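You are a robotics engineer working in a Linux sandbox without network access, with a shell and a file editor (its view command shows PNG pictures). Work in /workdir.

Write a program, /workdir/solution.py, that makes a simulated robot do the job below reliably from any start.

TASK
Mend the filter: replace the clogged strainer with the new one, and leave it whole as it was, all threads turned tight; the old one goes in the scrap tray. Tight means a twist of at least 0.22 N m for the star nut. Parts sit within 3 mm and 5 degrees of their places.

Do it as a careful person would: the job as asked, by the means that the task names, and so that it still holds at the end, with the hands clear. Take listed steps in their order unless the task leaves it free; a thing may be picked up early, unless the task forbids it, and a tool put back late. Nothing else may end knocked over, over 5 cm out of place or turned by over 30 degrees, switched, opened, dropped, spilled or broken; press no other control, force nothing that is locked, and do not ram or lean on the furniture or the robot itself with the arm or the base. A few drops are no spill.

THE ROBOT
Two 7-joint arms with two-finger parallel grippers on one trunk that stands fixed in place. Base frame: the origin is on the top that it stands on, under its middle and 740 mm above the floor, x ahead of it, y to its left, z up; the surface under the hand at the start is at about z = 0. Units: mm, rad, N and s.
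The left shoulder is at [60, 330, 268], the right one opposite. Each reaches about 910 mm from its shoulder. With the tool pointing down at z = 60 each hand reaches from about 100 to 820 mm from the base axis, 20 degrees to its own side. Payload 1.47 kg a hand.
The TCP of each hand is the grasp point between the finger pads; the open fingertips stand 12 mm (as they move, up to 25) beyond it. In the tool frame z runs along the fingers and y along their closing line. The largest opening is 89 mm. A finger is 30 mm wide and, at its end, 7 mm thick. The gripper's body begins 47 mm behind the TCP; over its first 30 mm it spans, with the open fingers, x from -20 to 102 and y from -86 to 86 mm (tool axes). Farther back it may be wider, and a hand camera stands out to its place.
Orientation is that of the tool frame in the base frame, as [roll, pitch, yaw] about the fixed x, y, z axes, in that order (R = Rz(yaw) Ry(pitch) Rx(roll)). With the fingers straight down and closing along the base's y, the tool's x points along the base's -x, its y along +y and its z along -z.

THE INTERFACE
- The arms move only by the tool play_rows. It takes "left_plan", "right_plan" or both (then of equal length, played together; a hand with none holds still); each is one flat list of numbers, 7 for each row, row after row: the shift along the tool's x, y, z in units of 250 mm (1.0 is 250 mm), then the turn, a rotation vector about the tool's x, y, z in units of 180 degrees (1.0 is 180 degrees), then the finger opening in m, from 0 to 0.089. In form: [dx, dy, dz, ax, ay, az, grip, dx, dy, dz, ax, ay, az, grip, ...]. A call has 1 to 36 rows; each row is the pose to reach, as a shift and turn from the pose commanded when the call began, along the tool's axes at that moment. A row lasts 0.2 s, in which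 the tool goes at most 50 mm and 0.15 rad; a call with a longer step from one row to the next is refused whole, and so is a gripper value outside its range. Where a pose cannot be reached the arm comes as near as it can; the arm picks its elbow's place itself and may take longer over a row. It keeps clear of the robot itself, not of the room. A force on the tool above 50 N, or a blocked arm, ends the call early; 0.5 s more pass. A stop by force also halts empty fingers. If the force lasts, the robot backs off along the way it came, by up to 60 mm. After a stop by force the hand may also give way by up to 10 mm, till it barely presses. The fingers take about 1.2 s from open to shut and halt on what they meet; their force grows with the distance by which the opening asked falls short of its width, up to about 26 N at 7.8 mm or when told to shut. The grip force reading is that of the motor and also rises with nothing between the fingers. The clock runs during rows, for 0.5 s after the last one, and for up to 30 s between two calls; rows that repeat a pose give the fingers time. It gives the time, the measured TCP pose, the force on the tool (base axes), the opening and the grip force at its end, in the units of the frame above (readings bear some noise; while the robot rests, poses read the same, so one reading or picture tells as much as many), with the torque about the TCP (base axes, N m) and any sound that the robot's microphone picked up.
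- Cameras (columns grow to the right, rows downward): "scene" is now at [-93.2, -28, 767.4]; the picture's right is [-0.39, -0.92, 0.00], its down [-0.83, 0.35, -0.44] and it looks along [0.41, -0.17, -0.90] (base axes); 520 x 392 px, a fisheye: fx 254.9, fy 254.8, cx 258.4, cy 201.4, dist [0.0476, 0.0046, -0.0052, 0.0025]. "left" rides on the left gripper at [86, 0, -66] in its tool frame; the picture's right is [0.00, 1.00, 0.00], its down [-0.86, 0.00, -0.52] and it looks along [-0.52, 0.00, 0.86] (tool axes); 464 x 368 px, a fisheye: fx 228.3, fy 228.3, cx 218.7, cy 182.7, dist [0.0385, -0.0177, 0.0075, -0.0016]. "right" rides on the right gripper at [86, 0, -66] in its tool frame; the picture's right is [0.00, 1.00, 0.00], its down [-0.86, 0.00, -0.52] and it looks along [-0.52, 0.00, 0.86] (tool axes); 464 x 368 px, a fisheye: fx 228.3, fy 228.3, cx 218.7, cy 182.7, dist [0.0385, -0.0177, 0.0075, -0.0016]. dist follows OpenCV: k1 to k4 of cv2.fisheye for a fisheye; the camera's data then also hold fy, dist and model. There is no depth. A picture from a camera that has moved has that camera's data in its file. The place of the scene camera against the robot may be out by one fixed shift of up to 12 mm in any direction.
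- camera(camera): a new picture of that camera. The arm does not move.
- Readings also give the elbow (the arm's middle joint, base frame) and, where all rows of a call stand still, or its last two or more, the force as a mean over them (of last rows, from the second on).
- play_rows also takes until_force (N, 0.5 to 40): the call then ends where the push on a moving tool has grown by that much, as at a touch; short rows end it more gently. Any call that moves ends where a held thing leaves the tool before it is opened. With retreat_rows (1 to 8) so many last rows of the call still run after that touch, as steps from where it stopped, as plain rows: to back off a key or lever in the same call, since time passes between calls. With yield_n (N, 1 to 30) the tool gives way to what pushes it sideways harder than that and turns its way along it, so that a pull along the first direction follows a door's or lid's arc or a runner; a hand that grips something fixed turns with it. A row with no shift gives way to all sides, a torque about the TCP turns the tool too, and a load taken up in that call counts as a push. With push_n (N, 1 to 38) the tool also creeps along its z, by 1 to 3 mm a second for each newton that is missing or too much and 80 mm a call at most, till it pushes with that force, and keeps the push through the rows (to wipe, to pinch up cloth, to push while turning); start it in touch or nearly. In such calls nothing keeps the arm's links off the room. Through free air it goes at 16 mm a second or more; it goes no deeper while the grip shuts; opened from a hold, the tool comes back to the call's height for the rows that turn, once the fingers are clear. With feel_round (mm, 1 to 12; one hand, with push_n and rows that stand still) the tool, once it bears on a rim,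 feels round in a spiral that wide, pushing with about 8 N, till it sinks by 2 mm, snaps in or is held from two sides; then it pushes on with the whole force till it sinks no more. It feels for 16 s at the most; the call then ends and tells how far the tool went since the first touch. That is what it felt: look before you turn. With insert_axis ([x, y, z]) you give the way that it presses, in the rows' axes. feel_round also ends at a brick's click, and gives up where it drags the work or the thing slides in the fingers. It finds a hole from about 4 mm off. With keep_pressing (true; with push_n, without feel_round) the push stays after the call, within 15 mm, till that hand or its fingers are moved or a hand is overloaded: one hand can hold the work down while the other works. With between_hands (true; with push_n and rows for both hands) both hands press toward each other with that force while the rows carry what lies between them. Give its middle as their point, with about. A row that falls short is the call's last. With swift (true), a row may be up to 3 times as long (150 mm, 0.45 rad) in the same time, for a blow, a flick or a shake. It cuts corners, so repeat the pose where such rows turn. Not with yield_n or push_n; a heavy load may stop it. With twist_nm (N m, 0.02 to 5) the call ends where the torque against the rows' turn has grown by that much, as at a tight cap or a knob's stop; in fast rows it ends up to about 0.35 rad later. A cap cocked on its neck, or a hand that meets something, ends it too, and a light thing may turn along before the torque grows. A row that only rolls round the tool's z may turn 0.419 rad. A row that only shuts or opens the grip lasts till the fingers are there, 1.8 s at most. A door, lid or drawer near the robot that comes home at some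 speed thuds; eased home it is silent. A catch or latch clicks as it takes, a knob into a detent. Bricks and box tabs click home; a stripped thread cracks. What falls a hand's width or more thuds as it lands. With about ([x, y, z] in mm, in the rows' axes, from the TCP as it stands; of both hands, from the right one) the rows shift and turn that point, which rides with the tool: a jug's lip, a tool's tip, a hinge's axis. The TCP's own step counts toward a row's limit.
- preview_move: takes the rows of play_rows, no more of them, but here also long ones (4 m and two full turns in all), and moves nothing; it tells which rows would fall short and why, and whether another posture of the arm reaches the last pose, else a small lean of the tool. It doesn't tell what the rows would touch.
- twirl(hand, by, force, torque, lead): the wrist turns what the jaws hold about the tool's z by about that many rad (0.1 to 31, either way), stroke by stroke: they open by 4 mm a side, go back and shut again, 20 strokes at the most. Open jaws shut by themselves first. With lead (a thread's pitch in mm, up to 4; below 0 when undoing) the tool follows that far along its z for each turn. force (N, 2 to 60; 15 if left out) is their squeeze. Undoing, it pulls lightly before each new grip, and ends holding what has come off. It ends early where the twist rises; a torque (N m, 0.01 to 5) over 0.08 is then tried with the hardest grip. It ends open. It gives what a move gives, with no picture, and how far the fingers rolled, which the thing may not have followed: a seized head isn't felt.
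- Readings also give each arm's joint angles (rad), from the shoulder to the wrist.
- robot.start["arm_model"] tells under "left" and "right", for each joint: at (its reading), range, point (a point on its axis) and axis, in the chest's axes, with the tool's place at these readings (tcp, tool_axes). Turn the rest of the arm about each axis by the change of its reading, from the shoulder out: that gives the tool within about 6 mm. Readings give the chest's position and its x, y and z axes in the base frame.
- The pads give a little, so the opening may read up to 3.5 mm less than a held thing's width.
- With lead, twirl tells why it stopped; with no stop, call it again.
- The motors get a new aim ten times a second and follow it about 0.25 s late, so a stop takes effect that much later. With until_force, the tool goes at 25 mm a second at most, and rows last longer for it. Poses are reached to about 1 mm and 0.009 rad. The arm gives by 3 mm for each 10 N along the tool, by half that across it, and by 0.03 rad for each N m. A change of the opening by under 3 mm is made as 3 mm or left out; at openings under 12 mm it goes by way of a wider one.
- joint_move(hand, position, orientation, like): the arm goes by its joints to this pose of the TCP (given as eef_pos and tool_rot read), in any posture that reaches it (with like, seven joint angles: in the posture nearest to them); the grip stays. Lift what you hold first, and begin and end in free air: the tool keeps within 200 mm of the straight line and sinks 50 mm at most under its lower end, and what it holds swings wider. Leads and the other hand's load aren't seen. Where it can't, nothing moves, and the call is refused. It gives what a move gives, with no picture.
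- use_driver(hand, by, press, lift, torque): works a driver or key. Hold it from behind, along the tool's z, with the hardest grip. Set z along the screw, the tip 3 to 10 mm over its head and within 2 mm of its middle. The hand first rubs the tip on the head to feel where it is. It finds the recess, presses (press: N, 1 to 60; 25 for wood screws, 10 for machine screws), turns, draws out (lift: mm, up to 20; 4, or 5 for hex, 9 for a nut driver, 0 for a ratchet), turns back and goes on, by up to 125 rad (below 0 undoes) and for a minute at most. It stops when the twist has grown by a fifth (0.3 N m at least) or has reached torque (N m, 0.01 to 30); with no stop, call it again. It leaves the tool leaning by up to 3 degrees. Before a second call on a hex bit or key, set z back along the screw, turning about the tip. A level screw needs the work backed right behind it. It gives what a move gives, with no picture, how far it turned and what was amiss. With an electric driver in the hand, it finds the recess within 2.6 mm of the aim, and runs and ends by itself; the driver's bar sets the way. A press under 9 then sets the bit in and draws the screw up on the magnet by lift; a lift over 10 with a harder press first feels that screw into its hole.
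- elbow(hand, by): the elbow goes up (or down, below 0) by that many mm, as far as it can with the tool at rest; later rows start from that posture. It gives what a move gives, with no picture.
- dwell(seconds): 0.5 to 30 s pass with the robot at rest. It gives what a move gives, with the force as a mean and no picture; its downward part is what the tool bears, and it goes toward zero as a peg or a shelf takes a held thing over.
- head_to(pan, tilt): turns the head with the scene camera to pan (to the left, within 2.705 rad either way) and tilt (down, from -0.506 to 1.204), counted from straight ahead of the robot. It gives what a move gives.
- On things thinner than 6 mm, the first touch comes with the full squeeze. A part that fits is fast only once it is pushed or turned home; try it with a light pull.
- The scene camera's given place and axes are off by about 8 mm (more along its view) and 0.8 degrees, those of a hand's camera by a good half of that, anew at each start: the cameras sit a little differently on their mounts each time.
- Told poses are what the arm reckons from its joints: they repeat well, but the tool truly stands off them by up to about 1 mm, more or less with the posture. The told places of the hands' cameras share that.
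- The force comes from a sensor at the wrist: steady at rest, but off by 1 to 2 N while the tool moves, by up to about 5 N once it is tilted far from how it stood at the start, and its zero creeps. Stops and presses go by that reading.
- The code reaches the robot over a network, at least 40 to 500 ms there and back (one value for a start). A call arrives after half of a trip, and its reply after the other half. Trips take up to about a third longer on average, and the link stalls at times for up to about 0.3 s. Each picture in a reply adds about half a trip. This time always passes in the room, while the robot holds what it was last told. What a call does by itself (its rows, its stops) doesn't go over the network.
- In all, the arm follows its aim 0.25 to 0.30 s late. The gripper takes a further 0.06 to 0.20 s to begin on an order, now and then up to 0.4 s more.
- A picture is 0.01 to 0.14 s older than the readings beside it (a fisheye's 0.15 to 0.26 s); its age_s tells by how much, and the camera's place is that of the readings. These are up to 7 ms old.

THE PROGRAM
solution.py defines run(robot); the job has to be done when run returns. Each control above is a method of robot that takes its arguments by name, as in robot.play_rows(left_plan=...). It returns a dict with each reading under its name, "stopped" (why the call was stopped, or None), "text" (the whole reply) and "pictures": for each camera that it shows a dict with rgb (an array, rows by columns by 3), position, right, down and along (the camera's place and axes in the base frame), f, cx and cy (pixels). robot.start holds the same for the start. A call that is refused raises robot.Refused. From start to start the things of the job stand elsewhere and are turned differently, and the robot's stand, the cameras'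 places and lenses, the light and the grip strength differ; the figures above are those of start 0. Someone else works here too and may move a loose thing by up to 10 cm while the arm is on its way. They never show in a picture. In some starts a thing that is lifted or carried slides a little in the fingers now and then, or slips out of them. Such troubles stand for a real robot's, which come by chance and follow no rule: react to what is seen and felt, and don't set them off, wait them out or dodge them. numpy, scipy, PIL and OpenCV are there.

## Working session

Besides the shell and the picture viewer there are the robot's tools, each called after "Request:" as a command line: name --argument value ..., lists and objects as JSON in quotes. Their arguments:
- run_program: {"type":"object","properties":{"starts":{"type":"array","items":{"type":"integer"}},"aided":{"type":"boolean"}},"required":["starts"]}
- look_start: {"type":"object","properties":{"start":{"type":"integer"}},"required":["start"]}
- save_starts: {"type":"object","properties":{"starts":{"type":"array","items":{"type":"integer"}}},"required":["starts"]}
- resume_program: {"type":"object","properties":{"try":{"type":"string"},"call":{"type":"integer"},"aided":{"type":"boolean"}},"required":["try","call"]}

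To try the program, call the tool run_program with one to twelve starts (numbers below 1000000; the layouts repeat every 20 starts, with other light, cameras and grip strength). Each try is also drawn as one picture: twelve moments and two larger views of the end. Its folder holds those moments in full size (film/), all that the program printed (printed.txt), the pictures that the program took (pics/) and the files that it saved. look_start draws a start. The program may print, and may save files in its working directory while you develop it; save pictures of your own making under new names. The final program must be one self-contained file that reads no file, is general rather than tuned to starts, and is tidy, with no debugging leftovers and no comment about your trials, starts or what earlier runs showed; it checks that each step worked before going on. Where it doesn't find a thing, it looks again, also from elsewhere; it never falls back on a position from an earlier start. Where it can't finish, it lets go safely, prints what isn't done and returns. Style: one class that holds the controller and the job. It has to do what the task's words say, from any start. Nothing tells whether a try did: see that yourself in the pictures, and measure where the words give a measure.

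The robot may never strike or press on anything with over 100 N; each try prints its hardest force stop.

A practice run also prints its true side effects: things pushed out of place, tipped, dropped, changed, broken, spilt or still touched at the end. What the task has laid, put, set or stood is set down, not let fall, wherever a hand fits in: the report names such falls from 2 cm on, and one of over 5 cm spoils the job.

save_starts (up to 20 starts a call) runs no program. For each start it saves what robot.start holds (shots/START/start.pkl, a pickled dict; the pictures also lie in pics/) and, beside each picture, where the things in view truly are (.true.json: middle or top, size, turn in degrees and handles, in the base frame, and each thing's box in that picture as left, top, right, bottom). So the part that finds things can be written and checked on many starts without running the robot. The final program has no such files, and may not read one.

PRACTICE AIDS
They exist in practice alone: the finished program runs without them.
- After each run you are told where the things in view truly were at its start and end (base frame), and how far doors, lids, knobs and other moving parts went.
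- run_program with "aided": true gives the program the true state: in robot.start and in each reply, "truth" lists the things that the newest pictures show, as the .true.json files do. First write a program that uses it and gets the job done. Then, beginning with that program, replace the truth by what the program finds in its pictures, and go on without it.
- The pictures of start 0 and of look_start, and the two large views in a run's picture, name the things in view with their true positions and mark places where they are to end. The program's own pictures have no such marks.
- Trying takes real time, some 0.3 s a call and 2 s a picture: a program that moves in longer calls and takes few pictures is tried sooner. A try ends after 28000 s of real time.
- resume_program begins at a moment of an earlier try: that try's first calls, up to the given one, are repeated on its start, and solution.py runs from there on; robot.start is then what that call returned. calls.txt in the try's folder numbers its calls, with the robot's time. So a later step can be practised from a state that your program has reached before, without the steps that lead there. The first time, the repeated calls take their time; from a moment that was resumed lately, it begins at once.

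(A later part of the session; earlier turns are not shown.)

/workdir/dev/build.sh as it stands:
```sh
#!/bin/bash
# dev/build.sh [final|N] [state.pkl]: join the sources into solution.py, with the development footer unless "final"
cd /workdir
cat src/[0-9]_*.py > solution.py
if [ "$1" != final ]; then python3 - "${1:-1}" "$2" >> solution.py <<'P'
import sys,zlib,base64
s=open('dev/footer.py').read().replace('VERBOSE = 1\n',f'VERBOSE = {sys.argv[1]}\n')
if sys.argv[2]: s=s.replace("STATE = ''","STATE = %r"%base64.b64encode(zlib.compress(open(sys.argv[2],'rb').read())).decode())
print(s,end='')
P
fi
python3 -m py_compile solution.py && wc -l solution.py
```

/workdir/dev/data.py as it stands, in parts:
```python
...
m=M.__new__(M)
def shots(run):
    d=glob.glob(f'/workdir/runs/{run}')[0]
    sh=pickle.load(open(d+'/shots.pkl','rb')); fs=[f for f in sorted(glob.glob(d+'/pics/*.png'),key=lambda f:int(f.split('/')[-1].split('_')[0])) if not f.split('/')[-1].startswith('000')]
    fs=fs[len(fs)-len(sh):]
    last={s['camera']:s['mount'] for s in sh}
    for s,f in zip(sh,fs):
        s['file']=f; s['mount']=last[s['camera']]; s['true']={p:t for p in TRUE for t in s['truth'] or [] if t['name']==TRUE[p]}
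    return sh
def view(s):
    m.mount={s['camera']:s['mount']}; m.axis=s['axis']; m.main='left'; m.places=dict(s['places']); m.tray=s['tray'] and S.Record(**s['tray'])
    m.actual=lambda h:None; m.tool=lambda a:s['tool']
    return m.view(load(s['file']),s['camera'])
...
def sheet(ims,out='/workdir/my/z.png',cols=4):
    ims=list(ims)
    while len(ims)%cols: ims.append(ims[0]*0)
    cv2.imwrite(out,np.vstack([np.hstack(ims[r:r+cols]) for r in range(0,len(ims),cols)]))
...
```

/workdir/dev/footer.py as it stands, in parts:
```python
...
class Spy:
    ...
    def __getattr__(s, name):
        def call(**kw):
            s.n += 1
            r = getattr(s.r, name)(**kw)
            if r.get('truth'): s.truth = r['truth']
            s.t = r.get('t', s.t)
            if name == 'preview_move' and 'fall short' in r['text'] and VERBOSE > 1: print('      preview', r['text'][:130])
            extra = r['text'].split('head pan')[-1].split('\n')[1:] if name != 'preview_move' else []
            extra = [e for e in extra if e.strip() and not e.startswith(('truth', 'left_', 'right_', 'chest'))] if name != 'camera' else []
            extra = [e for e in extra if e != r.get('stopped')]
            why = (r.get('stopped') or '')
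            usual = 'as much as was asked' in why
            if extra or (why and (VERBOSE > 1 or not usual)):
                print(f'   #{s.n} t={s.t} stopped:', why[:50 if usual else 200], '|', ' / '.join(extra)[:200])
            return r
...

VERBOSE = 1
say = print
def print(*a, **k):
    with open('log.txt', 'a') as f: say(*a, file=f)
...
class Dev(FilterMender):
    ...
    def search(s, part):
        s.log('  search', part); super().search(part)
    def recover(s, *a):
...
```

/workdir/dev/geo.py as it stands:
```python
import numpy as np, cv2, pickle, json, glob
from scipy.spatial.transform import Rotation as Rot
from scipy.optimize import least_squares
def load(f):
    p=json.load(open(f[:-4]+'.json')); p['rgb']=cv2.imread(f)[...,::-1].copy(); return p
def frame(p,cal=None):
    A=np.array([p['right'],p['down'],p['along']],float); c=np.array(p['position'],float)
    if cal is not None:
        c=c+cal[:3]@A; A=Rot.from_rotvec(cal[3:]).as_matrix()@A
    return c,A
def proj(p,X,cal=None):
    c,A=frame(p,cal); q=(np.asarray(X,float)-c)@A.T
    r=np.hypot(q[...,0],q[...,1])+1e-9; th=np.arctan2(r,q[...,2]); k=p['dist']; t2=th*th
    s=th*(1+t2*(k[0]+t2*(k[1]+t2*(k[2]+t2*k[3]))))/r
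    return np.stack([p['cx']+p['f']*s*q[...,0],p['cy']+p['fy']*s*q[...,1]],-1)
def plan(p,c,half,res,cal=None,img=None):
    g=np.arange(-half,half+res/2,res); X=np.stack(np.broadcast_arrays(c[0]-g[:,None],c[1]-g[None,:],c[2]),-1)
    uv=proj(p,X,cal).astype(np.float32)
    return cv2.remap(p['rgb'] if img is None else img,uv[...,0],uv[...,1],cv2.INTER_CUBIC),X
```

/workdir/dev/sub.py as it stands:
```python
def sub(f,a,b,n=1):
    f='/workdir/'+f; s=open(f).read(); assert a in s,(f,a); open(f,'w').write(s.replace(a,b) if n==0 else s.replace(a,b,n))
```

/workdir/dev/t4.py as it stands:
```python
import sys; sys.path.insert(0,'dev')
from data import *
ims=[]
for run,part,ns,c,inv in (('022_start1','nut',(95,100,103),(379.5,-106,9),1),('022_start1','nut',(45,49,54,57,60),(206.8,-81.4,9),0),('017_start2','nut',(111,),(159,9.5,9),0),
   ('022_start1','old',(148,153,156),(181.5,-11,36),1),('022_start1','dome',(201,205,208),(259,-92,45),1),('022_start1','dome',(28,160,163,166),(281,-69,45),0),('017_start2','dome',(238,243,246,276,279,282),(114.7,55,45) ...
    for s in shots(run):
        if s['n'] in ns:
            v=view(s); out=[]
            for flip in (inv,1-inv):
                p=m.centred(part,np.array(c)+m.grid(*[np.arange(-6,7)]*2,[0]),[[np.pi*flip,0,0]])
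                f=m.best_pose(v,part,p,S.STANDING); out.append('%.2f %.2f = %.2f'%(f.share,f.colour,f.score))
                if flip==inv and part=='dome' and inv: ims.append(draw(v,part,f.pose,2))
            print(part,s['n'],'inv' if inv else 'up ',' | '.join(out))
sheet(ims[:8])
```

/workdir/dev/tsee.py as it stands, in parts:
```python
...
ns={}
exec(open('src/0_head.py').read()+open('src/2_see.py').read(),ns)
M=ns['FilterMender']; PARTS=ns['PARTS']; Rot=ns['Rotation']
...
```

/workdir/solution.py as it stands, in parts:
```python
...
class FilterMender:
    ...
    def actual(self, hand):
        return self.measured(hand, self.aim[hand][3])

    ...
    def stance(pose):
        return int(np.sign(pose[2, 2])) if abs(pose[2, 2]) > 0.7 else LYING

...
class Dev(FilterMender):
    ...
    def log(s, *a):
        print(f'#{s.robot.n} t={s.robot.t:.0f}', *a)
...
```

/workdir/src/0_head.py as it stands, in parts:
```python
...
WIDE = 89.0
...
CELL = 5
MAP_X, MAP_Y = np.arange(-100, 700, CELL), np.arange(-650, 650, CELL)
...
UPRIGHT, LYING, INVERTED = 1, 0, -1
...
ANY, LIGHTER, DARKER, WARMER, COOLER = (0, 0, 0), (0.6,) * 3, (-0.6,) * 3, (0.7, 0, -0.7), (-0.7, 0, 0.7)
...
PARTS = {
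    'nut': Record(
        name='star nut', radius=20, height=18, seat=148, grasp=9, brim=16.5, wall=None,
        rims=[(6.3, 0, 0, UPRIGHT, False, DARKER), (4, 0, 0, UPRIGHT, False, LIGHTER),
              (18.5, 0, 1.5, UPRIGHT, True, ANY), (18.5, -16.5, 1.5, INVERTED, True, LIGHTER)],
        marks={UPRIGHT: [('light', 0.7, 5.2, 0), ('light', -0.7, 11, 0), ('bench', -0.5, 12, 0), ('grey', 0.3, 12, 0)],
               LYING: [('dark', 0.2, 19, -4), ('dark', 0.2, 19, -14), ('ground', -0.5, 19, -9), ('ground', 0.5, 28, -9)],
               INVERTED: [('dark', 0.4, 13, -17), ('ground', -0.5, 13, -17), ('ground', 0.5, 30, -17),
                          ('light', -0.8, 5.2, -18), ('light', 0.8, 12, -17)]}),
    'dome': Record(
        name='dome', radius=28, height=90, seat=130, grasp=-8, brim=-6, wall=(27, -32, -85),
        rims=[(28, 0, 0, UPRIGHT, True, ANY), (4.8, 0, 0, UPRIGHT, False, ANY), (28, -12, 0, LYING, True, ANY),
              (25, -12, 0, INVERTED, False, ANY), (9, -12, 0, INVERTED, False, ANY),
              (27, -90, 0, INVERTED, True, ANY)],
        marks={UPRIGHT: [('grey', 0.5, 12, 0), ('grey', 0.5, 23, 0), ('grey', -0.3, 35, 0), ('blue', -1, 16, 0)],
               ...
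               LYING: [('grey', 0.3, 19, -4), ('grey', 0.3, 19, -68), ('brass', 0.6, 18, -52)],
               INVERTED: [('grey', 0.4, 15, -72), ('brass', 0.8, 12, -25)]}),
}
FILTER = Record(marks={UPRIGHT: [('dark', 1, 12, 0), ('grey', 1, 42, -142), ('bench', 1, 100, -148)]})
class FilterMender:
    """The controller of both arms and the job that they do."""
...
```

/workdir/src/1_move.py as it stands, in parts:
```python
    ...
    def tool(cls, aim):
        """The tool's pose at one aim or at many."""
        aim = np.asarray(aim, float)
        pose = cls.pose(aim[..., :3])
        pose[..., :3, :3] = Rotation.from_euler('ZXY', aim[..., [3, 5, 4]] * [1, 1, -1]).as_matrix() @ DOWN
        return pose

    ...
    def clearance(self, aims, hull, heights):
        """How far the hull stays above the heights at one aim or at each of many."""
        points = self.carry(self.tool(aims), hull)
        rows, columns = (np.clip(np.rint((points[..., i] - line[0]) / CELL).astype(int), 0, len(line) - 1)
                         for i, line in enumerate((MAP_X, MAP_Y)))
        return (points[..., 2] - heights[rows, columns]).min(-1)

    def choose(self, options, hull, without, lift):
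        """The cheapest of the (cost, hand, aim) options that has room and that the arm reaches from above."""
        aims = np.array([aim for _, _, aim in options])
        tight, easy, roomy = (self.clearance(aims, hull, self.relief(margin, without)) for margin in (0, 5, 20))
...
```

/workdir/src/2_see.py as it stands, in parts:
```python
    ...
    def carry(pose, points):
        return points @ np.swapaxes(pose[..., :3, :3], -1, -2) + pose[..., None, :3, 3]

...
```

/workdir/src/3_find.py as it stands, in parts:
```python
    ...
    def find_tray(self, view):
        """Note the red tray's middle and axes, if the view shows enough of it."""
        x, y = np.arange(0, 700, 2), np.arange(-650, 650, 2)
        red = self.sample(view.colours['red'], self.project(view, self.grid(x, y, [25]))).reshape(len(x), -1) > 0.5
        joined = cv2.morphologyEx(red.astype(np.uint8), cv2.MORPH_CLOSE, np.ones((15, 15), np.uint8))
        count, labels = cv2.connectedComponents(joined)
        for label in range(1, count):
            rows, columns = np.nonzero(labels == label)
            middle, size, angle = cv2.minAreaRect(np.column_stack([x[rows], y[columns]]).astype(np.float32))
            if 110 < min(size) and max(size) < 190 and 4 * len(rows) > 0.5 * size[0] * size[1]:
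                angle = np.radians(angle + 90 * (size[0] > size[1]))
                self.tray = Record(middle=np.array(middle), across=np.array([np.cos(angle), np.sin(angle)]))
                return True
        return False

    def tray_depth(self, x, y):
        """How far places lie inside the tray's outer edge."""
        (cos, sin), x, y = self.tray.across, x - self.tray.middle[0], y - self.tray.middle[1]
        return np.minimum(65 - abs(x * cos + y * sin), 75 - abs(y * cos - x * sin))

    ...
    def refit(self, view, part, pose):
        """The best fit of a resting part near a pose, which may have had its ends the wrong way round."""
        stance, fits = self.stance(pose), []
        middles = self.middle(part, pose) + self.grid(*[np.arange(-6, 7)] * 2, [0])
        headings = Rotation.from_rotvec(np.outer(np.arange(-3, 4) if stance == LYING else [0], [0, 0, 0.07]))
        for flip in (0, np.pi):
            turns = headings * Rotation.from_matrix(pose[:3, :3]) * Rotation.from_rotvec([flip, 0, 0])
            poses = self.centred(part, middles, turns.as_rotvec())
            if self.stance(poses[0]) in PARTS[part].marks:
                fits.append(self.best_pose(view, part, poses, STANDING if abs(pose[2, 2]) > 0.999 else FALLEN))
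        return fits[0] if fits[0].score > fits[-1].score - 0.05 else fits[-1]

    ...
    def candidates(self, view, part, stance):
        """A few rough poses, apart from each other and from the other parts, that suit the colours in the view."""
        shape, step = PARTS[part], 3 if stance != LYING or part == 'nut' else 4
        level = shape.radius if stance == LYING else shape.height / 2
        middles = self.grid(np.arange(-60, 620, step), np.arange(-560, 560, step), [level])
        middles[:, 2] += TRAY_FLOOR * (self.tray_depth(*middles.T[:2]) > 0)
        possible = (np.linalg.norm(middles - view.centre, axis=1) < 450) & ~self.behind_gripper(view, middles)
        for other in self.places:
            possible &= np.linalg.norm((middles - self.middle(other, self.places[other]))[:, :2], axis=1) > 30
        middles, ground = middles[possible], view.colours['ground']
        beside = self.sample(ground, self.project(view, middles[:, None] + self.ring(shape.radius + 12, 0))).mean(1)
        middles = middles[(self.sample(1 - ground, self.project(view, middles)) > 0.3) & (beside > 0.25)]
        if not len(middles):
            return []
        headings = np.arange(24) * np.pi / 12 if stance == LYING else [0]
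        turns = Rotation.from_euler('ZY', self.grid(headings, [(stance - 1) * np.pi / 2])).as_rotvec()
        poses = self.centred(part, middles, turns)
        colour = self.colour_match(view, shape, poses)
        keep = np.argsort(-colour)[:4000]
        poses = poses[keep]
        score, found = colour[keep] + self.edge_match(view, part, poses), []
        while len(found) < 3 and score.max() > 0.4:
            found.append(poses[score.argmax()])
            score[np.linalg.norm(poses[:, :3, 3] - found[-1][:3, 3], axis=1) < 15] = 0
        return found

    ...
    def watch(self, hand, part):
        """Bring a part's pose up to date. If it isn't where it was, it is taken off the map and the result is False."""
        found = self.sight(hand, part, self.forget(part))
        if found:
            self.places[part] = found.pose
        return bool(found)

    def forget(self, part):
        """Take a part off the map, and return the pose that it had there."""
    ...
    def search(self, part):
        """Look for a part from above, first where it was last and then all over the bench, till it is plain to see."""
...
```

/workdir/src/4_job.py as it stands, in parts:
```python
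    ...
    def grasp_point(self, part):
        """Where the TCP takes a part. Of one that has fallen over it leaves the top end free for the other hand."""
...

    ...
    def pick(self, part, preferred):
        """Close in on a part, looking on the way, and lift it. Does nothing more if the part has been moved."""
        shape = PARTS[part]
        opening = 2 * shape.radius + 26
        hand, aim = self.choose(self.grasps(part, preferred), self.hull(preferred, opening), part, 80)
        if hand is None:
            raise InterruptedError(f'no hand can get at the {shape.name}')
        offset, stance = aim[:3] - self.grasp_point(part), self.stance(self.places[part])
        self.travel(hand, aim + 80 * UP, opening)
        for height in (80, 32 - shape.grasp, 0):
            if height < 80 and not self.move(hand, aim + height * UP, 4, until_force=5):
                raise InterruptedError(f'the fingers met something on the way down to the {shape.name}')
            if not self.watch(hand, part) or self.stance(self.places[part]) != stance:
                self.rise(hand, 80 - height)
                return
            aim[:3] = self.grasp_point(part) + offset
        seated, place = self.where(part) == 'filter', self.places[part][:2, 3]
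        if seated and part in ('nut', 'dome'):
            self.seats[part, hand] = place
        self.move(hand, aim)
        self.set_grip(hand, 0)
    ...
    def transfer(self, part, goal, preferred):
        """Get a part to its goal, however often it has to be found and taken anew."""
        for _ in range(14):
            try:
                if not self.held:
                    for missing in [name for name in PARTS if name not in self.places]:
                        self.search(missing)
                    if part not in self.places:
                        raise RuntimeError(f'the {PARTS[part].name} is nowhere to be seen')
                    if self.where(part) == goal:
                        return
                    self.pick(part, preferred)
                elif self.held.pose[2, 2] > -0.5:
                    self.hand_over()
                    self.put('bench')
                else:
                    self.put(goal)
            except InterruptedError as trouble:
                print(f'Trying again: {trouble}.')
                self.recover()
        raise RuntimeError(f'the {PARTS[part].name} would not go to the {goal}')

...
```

```bash
cd /workdir && python3 - <<'P'
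import sys,re; sys.path.insert(0,'dev')
from sub import sub
H='src/0_head.py'
sub(H,"""wall=(27, -32, -85),
        rims=[(28, 0, 0, UPRIGHT, True, ANY), (4.8, 0, 0, UPRIGHT, False, ANY), (28, -12, 0, LYING, True, ANY),
              (25, -12, 0, INVERTED, False, ANY), (9, -12, 0, INVERTED, False, ANY),
              (27, -90, 0, INVERTED, True, ANY)],""","""wall=(27.6, -32, -85),
        rims=[(27.7, 0, 0, UPRIGHT, True, ANY), (4.6, -0.3, 0, UPRIGHT, False, ANY), (27.8, -12, 0, INVERTED, True, ANY),
              (9.6, -12.3, 0, INVERTED, False, ANY), (28, -90, 0, INVERTED, True, ANY)],""")
sub(H,""",
               INVERTED: [('grey', 0.4, 15, -72), ('brass', 0.8, 12, -25)]}),""","}),")
sub(H,"('light', 0.7, 5.2, 0), ('light', -0.7, 11, 0), ('bench', -0.5, 12, 0), ('grey', 0.3, 12, 0)","('light', 1, 5.2, 0), ('light', -1, 11, 0), ('bench', -0.5, 12, 0), ('grey', 0.2, 12, 0)")
sub(H,"('light', -0.8, 5.2, -18), ('light', 0.8, 12, -17)","('light', -1.5, 5.2, -18), ('light', 1.5, 12, -17)")
F='src/3_find.py'
sub(F,"""        for flip in (0, np.pi):
""","""        for flip in (0, np.pi) if INVERTED in PARTS[part].marks else (0,):
""")
sub(F,"""            if self.stance(poses[0]) in PARTS[part].marks:
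                fits.append""","""            fits.append""")
F='src/4_job.py'
sub(F,"self.stance(self.places[part]) != stance:","self.places[part][:3, 2] @ axis < 0.95:")
sub(F,"offset, stance = aim[:3] - self.grasp_point(part), self.stance(self.places[part])","offset, axis = aim[:3] - self.grasp_point(part), self.places[part][:3, 2]")
P
sed -i "s/   ('022_start1','old',(148,153,156),(181.5,-11,36),1),/   /" dev/t4.py; python3 dev/t4.py
cat > dev/x2.py <<'P'


import random
def play(s, hand, aims, grips=None, **limits):
    aims = np.array(aims)
    if not hasattr(s, 'rng'): s.rng = random.Random(int(s.robot.start['left_eef_pos'][2] * 10) + SEED); s.dropped = set()
    if s.held and s.held.hand == hand and not limits and len(aims) > 2 and s.stage not in s.dropped and abs(aims[-1] - s.aim[hand])[:2].max() > 40 and aims[-1, 2] < 280 and s.stage in STAGES:
        s.dropped.add(s.stage); k = s.rng.randrange(0, len(aims) - 1)
        g = np.full(len(aims), float(s.grip[hand])); g[k:] = WIDE; part = s.held.part; s.held = None
        FilterMender.play(s, hand, aims[:k + 3], g[:k + 3]); s.last_seen[part] = s.actual(hand)[:2]
        s.log('  INJECTED DROP', part, aims[k]); raise InterruptedError('drop')
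    return FilterMender.play(s, hand, aims, grips, **limits)
Dev.play = play
SEED = 0
STAGES = (1, 2, 3, 4, 5, 6)
P
dev/build.sh 1 && cat dev/x2.py >> solution.py
```

```text
nut 95 inv 0.78 0.81 = 1.18 | 0.75 0.27 = 0.88
nut 100 inv 0.76 1.05 = 1.16 | 0.71 0.11 = 0.77
nut 103 inv 0.75 0.83 = 1.15 | 0.73 0.27 = 0.86
nut 45 up  0.79 0.60 = 1.09 | 0.75 0.31 = 0.91
nut 49 up  0.94 0.67 = 1.27 | 0.73 0.35 = 0.90
nut 54 up  0.93 0.69 = 1.28 | 0.75 0.26 = 0.88
nut 57 up  0.84 0.79 = 1.23 | 0.73 0.31 = 0.88
nut 60 up  0.90 0.73 = 1.27 | 0.62 0.30 = 0.77
nut 111 up  0.88 0.91 = 1.28 | 0.28 0.90 = 0.68
dome 201 inv 0.78 0.70 = 1.14 | 0.65 0.40 = 0.85
dome 205 inv 0.91 0.80 = 1.31 | 0.76 0.63 = 1.08
dome 208 inv 0.89 0.76 = 1.27 | 0.61 0.47 = 0.85
dome 28 up  0.81 0.95 = 1.21 | 0.42 0.52 = 0.68
dome 160 up  0.71 0.96 = 1.11 | 0.47 0.69 = 0.82
dome 163 up  0.65 0.95 = 1.05 | 0.41 0.51 = 0.67
dome 166 up  0.69 0.88 = 1.09 | 0.38 0.48 = 0.61
dome 238 inv 0.81 0.98 = 1.21 | 0.77 0.89 = 1.17
dome 243 inv 0.85 0.77 = 1.24 | 0.62 0.57 = 0.91
dome 246 inv 0.80 0.75 = 1.18 | 0.54 0.52 = 0.80
dome 276 inv 0.86 0.77 = 1.24 | 0.61 0.57 = 0.90
dome 279 inv 0.81 0.75 = 1.19 | 0.56 0.52 = 0.82
dome 282 inv 0.79 0.72 = 1.15 | 0.56 0.52 = 0.82
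1202 solution.py
```

Request:
run_program --starts '[3,4,5,6]' --aided true

```text
start 3: the program ran to its end; ended at 827 s after 371 calls; force stops 0; side effects: none; picture: runs/023_start3/film.png
truly, at the start (base frame, mm): strainer middle [228.0, 285.0, 36.0], turned -179.0 degrees; filter dome middle [290.0, 200.0, 85.0], turned -90.0 degrees; star nut middle [290.0, 200.0, 139.0], turned -90.0 degrees; clogged strainer middle [290.0, 200.0, 76.0], turned -90.0 degrees; scrap top [320.0, -160.0, 4.0], turned -90.0 degrees; leaflet middle [490.0, 242.0, 133.0], turned -81.0 degrees; scrap tray middle [320.0, -160.0, 18.0], turned -90.0 degrees
truly, at the end (base frame, mm): strainer middle [228.0, 285.0, 36.0], turned -179.0 degrees; filter dome middle [290.0, 200.0, 85.0], turned -90.0 degrees; star nut middle [-46.0, 231.0, 9.0], turned -82.0 degrees; clogged strainer middle [290.0, 200.0, 76.0], turned -90.0 degrees; scrap top [320.0, -160.0, 4.0], turned -90.0 degrees; leaflet middle [490.0, 242.0, 133.0], turned -81.0 degrees; scrap tray middle [320.0, -160.0, 18.0], turned -90.0 degrees

start 4: the program ran to its end; ended at 16 s after 15 calls; force stops 0; side effects: none; picture: runs/023_start4/film.png
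truly, at the start (base frame, mm): strainer middle [151.0, 225.0, 36.0], turned 145.0 degrees; filter dome middle [290.0, 50.0, 85.0], turned -90.0 degrees; star nut middle [290.0, 50.0, 139.0], turned -90.0 degrees; clogged strainer middle [290.0, 50.0, 76.0], turned -90.0 degrees; scrap top [320.0, -310.0, 4.0], turned -90.0 degrees; leaflet middle [532.0, 19.0, 133.0], turned -74.0 degrees
truly, at the end (base frame, mm): strainer middle [151.0, 225.0, 36.0], turned 145.0 degrees; filter dome middle [290.0, 50.0, 85.0], turned -90.0 degrees; star nut middle [290.0, 50.0, 139.0], turned -90.0 degrees; clogged strainer middle [290.0, 50.0, 76.0], turned -90.0 degrees; scrap top [320.0, -310.0, 4.0], turned -90.0 degrees; scrap tray middle [320.0, -310.0, 18.0], turned -90.0 degrees; parts tub middle [600.0, 500.0, 35.0], turned -3.0 degrees

start 5: the program ran to its end; ended at 1856 s after 864 calls; force stops 0; side effects: none; picture: runs/023_start5/film.png
truly, at the start (base frame, mm): strainer middle [185.0, 99.0, 36.0], turned -51.0 degrees; filter dome middle [240.0, 200.0, 85.0], turned -90.0 degrees; star nut middle [240.0, 200.0, 139.0], turned -90.0 degrees; clogged strainer middle [240.0, 200.0, 76.0], turned -90.0 degrees; scrap top [270.0, -160.0, 4.0], turned -90.0 degrees; leaflet middle [425.0, 229.0, 133.0], turned -84.0 degrees; scrap tray middle [270.0, -160.0, 18.0], turned -90.0 degrees; parts tub middle [550.0, 650.0, 35.0], turned -3.0 degrees
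truly, at the end (base frame, mm): strainer middle [188.0, 98.0, 36.0], turned -54.0 degrees; filter dome middle [243.0, 191.0, 104.0], turned -86.0 degrees; star nut middle [188.0, 47.0, 9.0], turned -153.0 degrees; clogged strainer middle [241.0, 198.0, 78.0], turned -85.0 degrees; scrap top [270.0, -160.0, 4.0], turned -90.0 degrees; leaflet middle [425.0, 229.0, 133.0], turned -84.0 degrees; scrap tray middle [270.0, -160.0, 18.0], turned -90.0 degrees

start 6: the program ran to its end; ended at 1100 s after 461 calls; force stops 0; side effects: wj filter nut on the floor; picture: runs/023_start6/film.png
truly, at the start (base frame, mm): strainer middle [370.0, 62.0, 36.0], turned -60.0 degrees; filter dome middle [290.0, 100.0, 85.0], turned -90.0 degrees; star nut middle [290.0, 100.0, 139.0], turned -90.0 degrees; clogged strainer middle [290.0, 100.0, 76.0], turned -90.0 degrees; scrap top [320.0, -260.0, 4.0], turned -90.0 degrees; scrap tray middle [320.0, -260.0, 18.0], turned -90.0 degrees; leaflet middle [551.0, 172.0, 133.0], turned -85.0 degrees
truly, at the end (base frame, mm): strainer middle [370.0, 62.0, 36.0], turned -60.0 degrees; filter dome middle [290.0, 100.0, 85.0], turned -90.0 degrees; clogged strainer middle [290.0, 100.0, 76.0], turned -90.0 degrees; scrap top [320.0, -260.0, 4.0], turned -90.0 degrees; scrap tray middle [320.0, -260.0, 18.0], turned -90.0 degrees; parts tub middle [600.0, 550.0, 35.0], turned -3.0 degrees; leaflet middle [551.0, 172.0, 133.0], turned -85.0 degrees
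```

```bash
cd /workdir; cat > dev/lg.sh <<'P'
#!/bin/bash
# dev/lg.sh run [from] [count]: compact log
grep -v "  bias\|stopped in row.*force on the to" /workdir/runs/$1/log.txt | sed 's/  */ /g; s/\[ /[/g; s/ \]/]/g; s/\([0-9]\)\.[0-9]* /\1 /g;' | cut -c1-${W:-125} | tail -n +${2:-1} | head -${3:-60}
P
sed -i 's#; s/\\(\[0-9\]\\)\\.\[0-9\]\* /\\1 /g;##' dev/lg.sh; chmod +x dev/lg.sh; dev/lg.sh 023_start4; echo; dev/lg.sh 023_start3 1 40; echo; dev/lg.sh 023_start6 9 16;  echo; dev/lg.sh 023_start5 1 75
```

```text
Gave up because the filter and the tray were not both found. Not done: find the parts, take the star nut off, take the dome o
#15 t=16 END {'nut': '(290 50 139 t0 y-90)', 'dome': '(290 50 85 t0 y-90)', 'new': '(151 225 36 t0 y145)', 'old': '(290 50 76

#37 t=52 calibrate left from [288. 224. 148.] 7 mount [-1.4 -1.25 -1.52 -1.83 -4.41 0.19] axis [290.6 200.72] [(0.82, 0.65), 
#66 t=92 calibrate right from [290.6 200.72 148.] 7 mount [0.73 4.64 -0.07 4.33 -11.56 -3.05] axis [290.33 200.49] [(0.85, 0.
#66 t=92 survey tray [327. -160.] new [229. 289.] (228 285 36 t0 y-179) (290 200 139 t0 y-90)
#66 t=92 TRANSFER nut bench left
#66 t=92 search new
#71 t=101 sight new l [228.27 286.45 36.02] 0.0 0.91 1.00 true (228 285 36 t0 y-179) 
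#72 t=101 choose left [290.6 200.72 157. 0. 0. 0.]
#75 t=108 sight nut l [290.38 200.58 138.99] 0.0 0.86 0.61 true (290 200 139 t0 y-90) 
#78 t=115 sight nut l [290.55 200.52 138.97] 0.0 0.82 0.70 true (290 200 139 t0 y-90) 
#81 t=119 sight nut l [290.74 200.36 138.95] 0.0 0.82 0.71 true (290 200 139 t0 y-90) 
#85 t=125 hold nut [-0.16 0.67 9.09] [-0. -0.22] mid [290.76 200.54 138.91] true (290 200 139 t0 y-90) gap 40.0 27.1 F [-0.12
#105 t=217 unscrewed (291 200 156 t0 y43)
#107 t=218 choose left [239.84 49.33 27.09 0. 0. 0.]
#108 t=222 INJECTED DROP nut [274.32 153.02 180.25 2.76 0. 0.]
Trying again: drop.
#108 t=222 RECOVER {'nut': '(-34 235 13 t9 y-108)', 'dome': '(290 200 85 t0 y-90)', 'new': '(228 285 36 t0 y-179)', 'old': '(
#111 t=227 then {'nut': '(-46 231 9 t0 y-82)', 'dome': '(290 200 85 t0 y-90)', 'new': '(228 285 36 t0 y-179)', 'old': '(290 2
#111 t=227 search nut
#115 t=234 sight nut l [281.45 153.76 20.14] 94.8 0.63 0.48 true (-46 231 9 t0 y-82) 
#120 t=247 sight nut r [257.66 333.72 9.] 180.0 0.63 1.20 true (-46 231 9 t0 y-82) 
#120 t=247 search new
#125 t=262 sight new l [228.26 286.38 36.02] 0.0 0.88 1.00 true (228 285 36 t0 y-179) 
#126 t=262 choose left [257.66 333.72 34.5 0.42 0. 0.]
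#130 t=271 sight nut l None true (-46 231 9 t0 y-82) (0.12, -0.1)
#131 t=273 search nut
#135 t=277 sight nut l [254.39 252.05 21.57] 98.3 0.61 0.70 true (-46 231 9 t0 y-82) 
#139 t=288 sight nut l [256.5 251.93 19.76] 93.8 0.64 0.78 true (-46 231 9 t0 y-82) 
#139 t=288 choose None None
Trying again: no hand can get at the star nut.
#139 t=288 RECOVER {'nut': '(-46 231 9 t0 y-82)', 'dome': '(290 200 85 t0 y-90)', 'new': '(228 285 36 t0 y-179)', 'old': '(29
#142 t=300 then {'nut': '(-46 231 9 t0 y-82)', 'dome': '(290 200 85 t0 y-90)', 'new': '(228 285 36 t0 y-179)', 'old': '(290 2
#142 t=300 search nut
#146 t=303 sight nut l [258.16 250.81 20.76] 91.0 0.50 0.64 true (-46 231 9 t0 y-82) 
#150 t=313 sight nut l [258.6 251.32 21.74] 85.9 0.61 0.72 true (-46 231 9 t0 y-82) 
#154 t=323 sight nut l [257.62 250.85 19.66] 88.6 0.49 0.61 true (-46 231 9 t0 y-82) 
#159 t=337 sight nut r [257.77 334.36 9.] 180.0 0.64 1.12 true (-46 231 9 t0 y-82) 
#159 t=337 search new
#164 t=351 sight new l [228.23 286.07 36.02] 0.0 0.79 1.00 true (228 285 36 t0 y-179) 
#165 t=351 choose left [257.77 334.36 34.5 0.42 0. 0.]
#169 t=360 sight nut l None true (-46 231 9 t0 y-82) (0.12, -0.1)

#80 t=108 sight nut l [291.21 99.95 139.04] 0.0 0.82 0.72 true (290 100 139 t0 y-90) 
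#83 t=112 sight nut l [291.45 99.44 139.07] 0.0 0.80 0.63 true (290 100 139 t0 y-90) 
#87 t=118 hold nut [-0.47 -0.07 8.69] [0. 0.09] mid [291.77 99.44 139.01] true (290 100 139 t0 y-90) gap 40.0 27.3 F [-0.28 -
#107 t=208 unscrewed (290 100 156 t0 y44)
#109 t=209 choose left [179.53 -9.93 26.69 0. -0. 0.]
 #110 t=212.7 stopped: | heard: thud
#110 t=213 INJECTED DROP nut [263.78 73.02 180.25 3.03 -0. 0.]
Trying again: drop.
#110 t=213 RECOVER {'nut': '(41 78 21 t82 y-172)', 'dome': '(290 100 85 t0 y-90)', 'new': '(370 62 36 t0 y-60)', 'old': '(290
 #111 t=215.5 stopped: | heard: thud, thud
#113 t=218 then {'nut': '(-1018 3 -720 t90 y7)', 'dome': '(290 100 85 t0 y-90)', 'new': '(370 62 36 t0 y-60)', 'old': '(290 1
#113 t=218 search nut
#117 t=225 sight nut l [405.67 63.58 9.] 180.0 0.57 0.87 true (-1110 -8 -720 t90 y-173) 
#122 t=238 sight nut r [262.24 141.97 20.46] 101.9 0.66 0.81 true (-1110 -8 -720 t90 y-173) 
#122 t=238 search new
#127 t=251 sight new l [371.45 60.8 35.99] 0.0 0.73 1.00 true (370 62 36 t0 y-60) 

#37 t=42 calibrate left from [232. 184. 148.] 7 mount [-2.79 0.62 -3.39 -8.5 -3.01 -6.4] axis [239.18 199.8] [(0.87, 0.63), (
#67 t=77 calibrate right from [239.18 199.8 148.] 7 mount [-3. -1.44 -10.04 0.58 3.25 -0.09] axis [239. 200.12] [(0.84, 0.69)
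#67 t=77 survey tray [275. -141.] new [190. 112.] (185 99 36 t0 y-51) (240 200 139 t0 y-90)
#67 t=77 TRANSFER nut bench left
#67 t=77 search new
#71 t=85 sight new r [183.63 99.38 36.] 0.0 0.88 1.00 true (185 99 36 t0 y-51) 
#73 t=93 choose left [239.18 199.8 157. 0. 0. 0.]
#76 t=96 sight nut l [238.9 199.75 139.] 0.0 0.87 0.69 true (240 200 139 t0 y-90) 
#79 t=102 sight nut l [238.94 200.09 139.02] 0.0 0.74 0.80 true (240 200 139 t0 y-90) 
#82 t=106 sight nut l [239.2 199.66 139.03] 0.0 0.76 0.72 true (240 200 139 t0 y-90) 
#86 t=110 hold nut [0.18 -0.05 8.4] [0.23 -0.02] mid [239.09 199.54 139.] true (240 200 139 t0 y-90) gap 40.0 25.4 F [0.07 -0
#106 t=198 unscrewed (240 200 156 t0 y43)
#108 t=199 choose left [140.15 9.84 26.4 -1.05 -0. 0.]
#109 t=205 INJECTED DROP nut [180.57 86.6 177.88 1. -0. 0.]
Trying again: drop.
#109 t=205 RECOVER {'nut': '(188 47 9 t1 y-153)', 'dome': '(240 200 85 t0 y-90)', 'new': '(188 98 36 t0 y-54)', 'old': '(240 
#112 t=209 then {'nut': '(188 47 9 t0 y-153)', 'dome': '(240 200 85 t0 y-90)', 'new': '(188 98 36 t0 y-54)', 'old': '(240 200
#112 t=209 search nut
#118 t=219 sight nut r [186.85 46.24 9.01] 0.0 0.81 0.65 true (188 47 9 t0 y-153) 
#118 t=219 search new
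#122 t=226 sight new r [186.54 98.11 36.02] 0.0 0.78 1.00 true (188 98 36 t0 y-54) 
#122 t=226 TRANSFER dome bench left
#124 t=233 choose left [239.18 199.8 122. 0. 0. 0.]
#128 t=238 sight dome l [239.15 199.48 85.] 0.0 0.72 0.77 true (240 200 85 t0 y-90) 
#131 t=242 sight dome l [239.38 199.81 84.97] 0.1 0.78 0.76 true (240 200 85 t0 y-90) 
#134 t=247 sight dome l [239.31 200.14 84.97] 0.1 0.75 0.75 true (240 200 85 t0 y-90) 
#138 t=252 hold dome [0.53 0.52 -7.84] [-0.05 0.05] mid [239.36 200.34 84.94] true (240 200 85 t0 y-90) gap 56.0 25.8 F [0.33
#140 t=258 choose left [440.53 -70.52 82.16 0. 0. 0.]
 #141 t=259.5 stopped: | heard: thud
#141 t=260 INJECTED DROP dome [264.54 166.29 236.41 0. 0. 0.]
Trying again: drop.
#141 t=260 RECOVER {'nut': '(188 47 9 t0 y-153)', 'dome': '(243 191 104 t19 y-86)', 'new': '(188 98 36 t0 y-54)', 'old': '(24
#144 t=264 then {'nut': '(188 47 9 t0 y-153)', 'dome': '(243 191 104 t19 y-86)', 'new': '(188 98 36 t0 y-54)', 'old': '(241 1
#144 t=264 search nut
#149 t=272 sight nut r [187.04 46.2 9.01] 0.0 0.85 0.62 true (188 47 9 t0 y-153) 
#149 t=272 search dome
#155 t=288 sight dome l [368.65 64.9 27.65] 89.0 0.58 0.75 true (243 191 104 t19 y-86) 
#159 t=298 sight dome l [370.49 61.29 30.81] 87.5 0.48 0.74 true (243 191 104 t19 y-86) 
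#165 t=313 sight dome r None true (243 191 104 t19 y-86) (0.51, 0.49)
#170 t=328 sight dome l None true (243 191 104 t19 y-86) (0.51, 0.61)
#175 t=340 sight dome l [282. 258.14 25.8] 86.8 0.47 0.90 true (243 191 104 t19 y-86) 
#181 t=355 sight dome r [3.82 51.87 34.47] 88.8 0.50 0.70 true (243 191 104 t19 y-86) 
#185 t=365 sight dome r None true (243 191 104 t19 y-86) (0.41, 0.61)
#190 t=378 sight dome l [199.18 233.5 44.99] 0.0 0.48 0.81 true (243 191 104 t19 y-86) 
#194 t=388 sight dome l None true (243 191 104 t19 y-86) (0.44, 0.75)
#199 t=400 sight dome l [377.14 80.43 29.33] 95.1 0.56 0.75 true (243 191 104 t19 y-86) 
#204 t=413 sight dome r None true (243 191 104 t19 y-86) (0.51, 0.08)
#209 t=426 sight dome l None true (243 191 104 t19 y-86) (0.42, 0.75)
#215 t=438 sight dome l [525.16 521.06 23.31] 91.2 0.53 0.61 true (243 191 104 t19 y-86) 
#220 t=447 sight dome r None true (243 191 104 t19 y-86) (0.77, 0.26)
#224 t=455 sight dome r None true (243 191 104 t19 y-86) (0.32, 0.62)
#228 t=464 sight dome r [592.92 -530.41 33.12] 88.9 0.55 0.48 true (243 191 104 t19 y-86) 
#232 t=473 sight dome r None true (243 191 104 t19 y-86) (0.33, 0.37)
#232 t=473 search new
#236 t=484 sight new r [187.11 98.01 36.] 0.0 0.85 1.00 true (188 98 36 t0 y-54) 
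#236 t=484 choose None None
Trying again: no hand can get at the dome.
#236 t=484 RECOVER {'nut': '(188 47 9 t0 y-153)', 'dome': '(243 191 104 t19 y-86)', 'new': '(188 98 36 t0 y-54)', 'old': '(24
#239 t=493 then {'nut': '(188 47 9 t0 y-153)', 'dome': '(243 191 104 t19 y-86)', 'new': '(188 98 36 t0 y-54)', 'old': '(241 1
#239 t=493 search nut
#243 t=496 sight nut r [186.95 46.1 9.01] 0.0 0.78 0.73 true (188 47 9 t0 y-153) 
#243 t=496 search dome
#248 t=509 sight dome l [368.15 104.3 20.96] 85.1 0.56 0.75 true (243 191 104 t19 y-86) 
#253 t=518 sight dome l None true (243 191 104 t19 y-86) (0.43, 0.7)
#259 t=529 sight dome l [378.96 82.19 45.] 0.0 0.47 0.75 true (243 191 104 t19 y-86) 
#265 t=545 sight dome r None true (243 191 104 t19 y-86) (0.41, 0.75)
#271 t=560 sight dome l [281.97 238.37 31.38] 90.3 0.49 0.98 true (243 191 104 t19 y-86) 
#276 t=570 sight dome l [371.04 229.98 45.] 0.0 0.49 0.77 true (243 191 104 t19 y-86) 
#281 t=580 sight dome r None true (243 191 104 t19 y-86) (0.38, 0.62)
#286 t=591 sight dome l [219.74 241.46 23.15] 86.7 0.57 0.55 true (243 191 104 t19 y-86) 
#291 t=604 sight dome r None true (243 191 104 t19 y-86) (0.45, 0.14)
#295 t=612 sight dome r [14.25 10.79 32.6] 94.5 0.48 0.75 true (243 191 104 t19 y-86) 
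#300 t=626 sight dome l [77.9 -290.28 21.79] 80.6 0.46 0.75 true (243 191 104 t19 y-86) 
#304 t=636 sight dome l [59.15 -284.42 22.23] 86.4 0.45 0.75 true (243 191 104 t19 y-86) 
#308 t=648 sight dome l None true (243 191 104 t19 y-86) (0.42, 0.77)
```

```bash
cd /workdir && python3 - <<'P'
import sys; sys.path.insert(0,'dev')
from data import *
sh=shots('023_start4'); ims=[]
for s in sh:
    v=view(s); im=np.ascontiguousarray(v.picture['rgb'][...,::-1]); im=im.copy(); im[v.colours['red']>0.5]=(255,0,255); ims.append(cv2.resize(im,(400,300)))
sheet(ims,cols=3)
P
```

```text
(no output)
```

View /workdir/my/z.png

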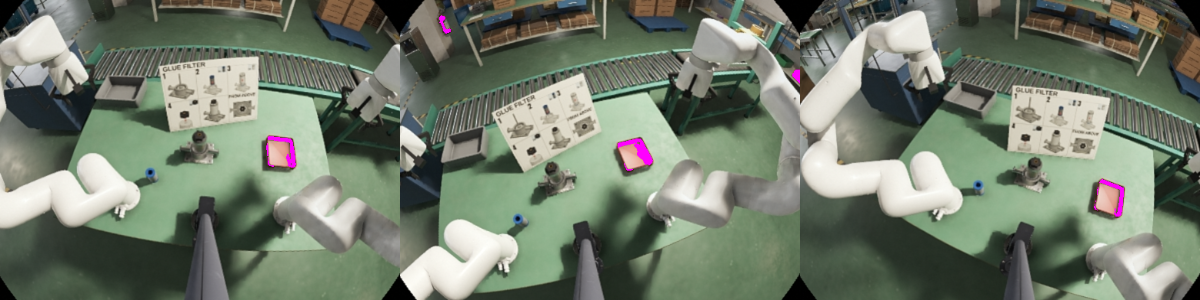

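```bash
cd /workdir && python3 - <<'P'
import sys,re; sys.path.insert(0,'dev')
from sub import sub
F='src/3_find.py'
sub(F,"""            middle, size, angle = cv2.minAreaRect(np.column_stack([x[rows], y[columns]]).astype(np.float32))
            if 110 < min(size) and max(size) < 190 and 4 * len(rows) > 0.5 * size[0] * size[1]:
""","""            outline = cv2.convexHull(np.column_stack([x[rows], y[columns]]).astype(np.float32))
            middle, size, angle = cv2.minAreaRect(outline)
            if 110 < min(size) and max(size) < 190 and cv2.contourArea(outline) > 0.75 * size[0] * size[1]:
""")
sub(F,"""        for other in self.places:
""","""        if stance != UPRIGHT:
            possible &= self.bare[(*self.cell(middles), 0)] | (self.tray_depth(*middles.T[:2]) > 0)
        for other in self.places:
""")
sub(F,"""            if found:
                finds.append(found)
                if found.score > 1.0:
                    break
""","""            if found and found.share > 0.55:
                finds.append(found)
                if found.score > 1.08:
                    break
""")
F='src/1_move.py'
sub(F,"""        points = self.carry(self.tool(aims), hull)
        rows, columns = (np.clip(np.rint((points[..., i] - line[0]) / CELL).astype(int), 0, len(line) - 1)
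                         for i, line in enumerate((MAP_X, MAP_Y)))
        return (points[..., 2] - heights[rows, columns]).min(-1)
""","""        points = self.carry(self.tool(aims), hull)
        return (points[..., 2] - heights[self.cell(points)]).min(-1)

    @staticmethod
    def cell(points):
        return tuple(np.clip(np.rint((points[..., i] - line[0]) / CELL).astype(int), 0, len(line) - 1)
                     for i, line in enumerate((MAP_X, MAP_Y)))
""")
sub('src/4_job.py',"[name for name in PARTS if name not in self.places]","[name for name in reversed(PARTS) if name not in self.places]")
sub('dev/footer.py',"            s.n += 1\n","            s.n += 1\n            if s.n > CAP: raise KeyError('cap')\n")
sub('dev/footer.py',"VERBOSE = 1\n","VERBOSE = 1\nCAP = 620\n")
sub('dev/footer.py',"        s.log('  search', part); super().search(part)","        s.log('  search', part); super().search(part); s.searches = getattr(s, 'searches', 0) + 1\n        if s.searches > 14: raise KeyError('searches')")
P
dev/build.sh 1; python3 - <<'P'
import sys; sys.path.insert(0,'dev')
from data import *
for s in shots('023_start4'):
    v=view(s); print(m.find_tray(v), m.tray)
P
```

```text
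1211 solution.py
False None
False None
False None
```

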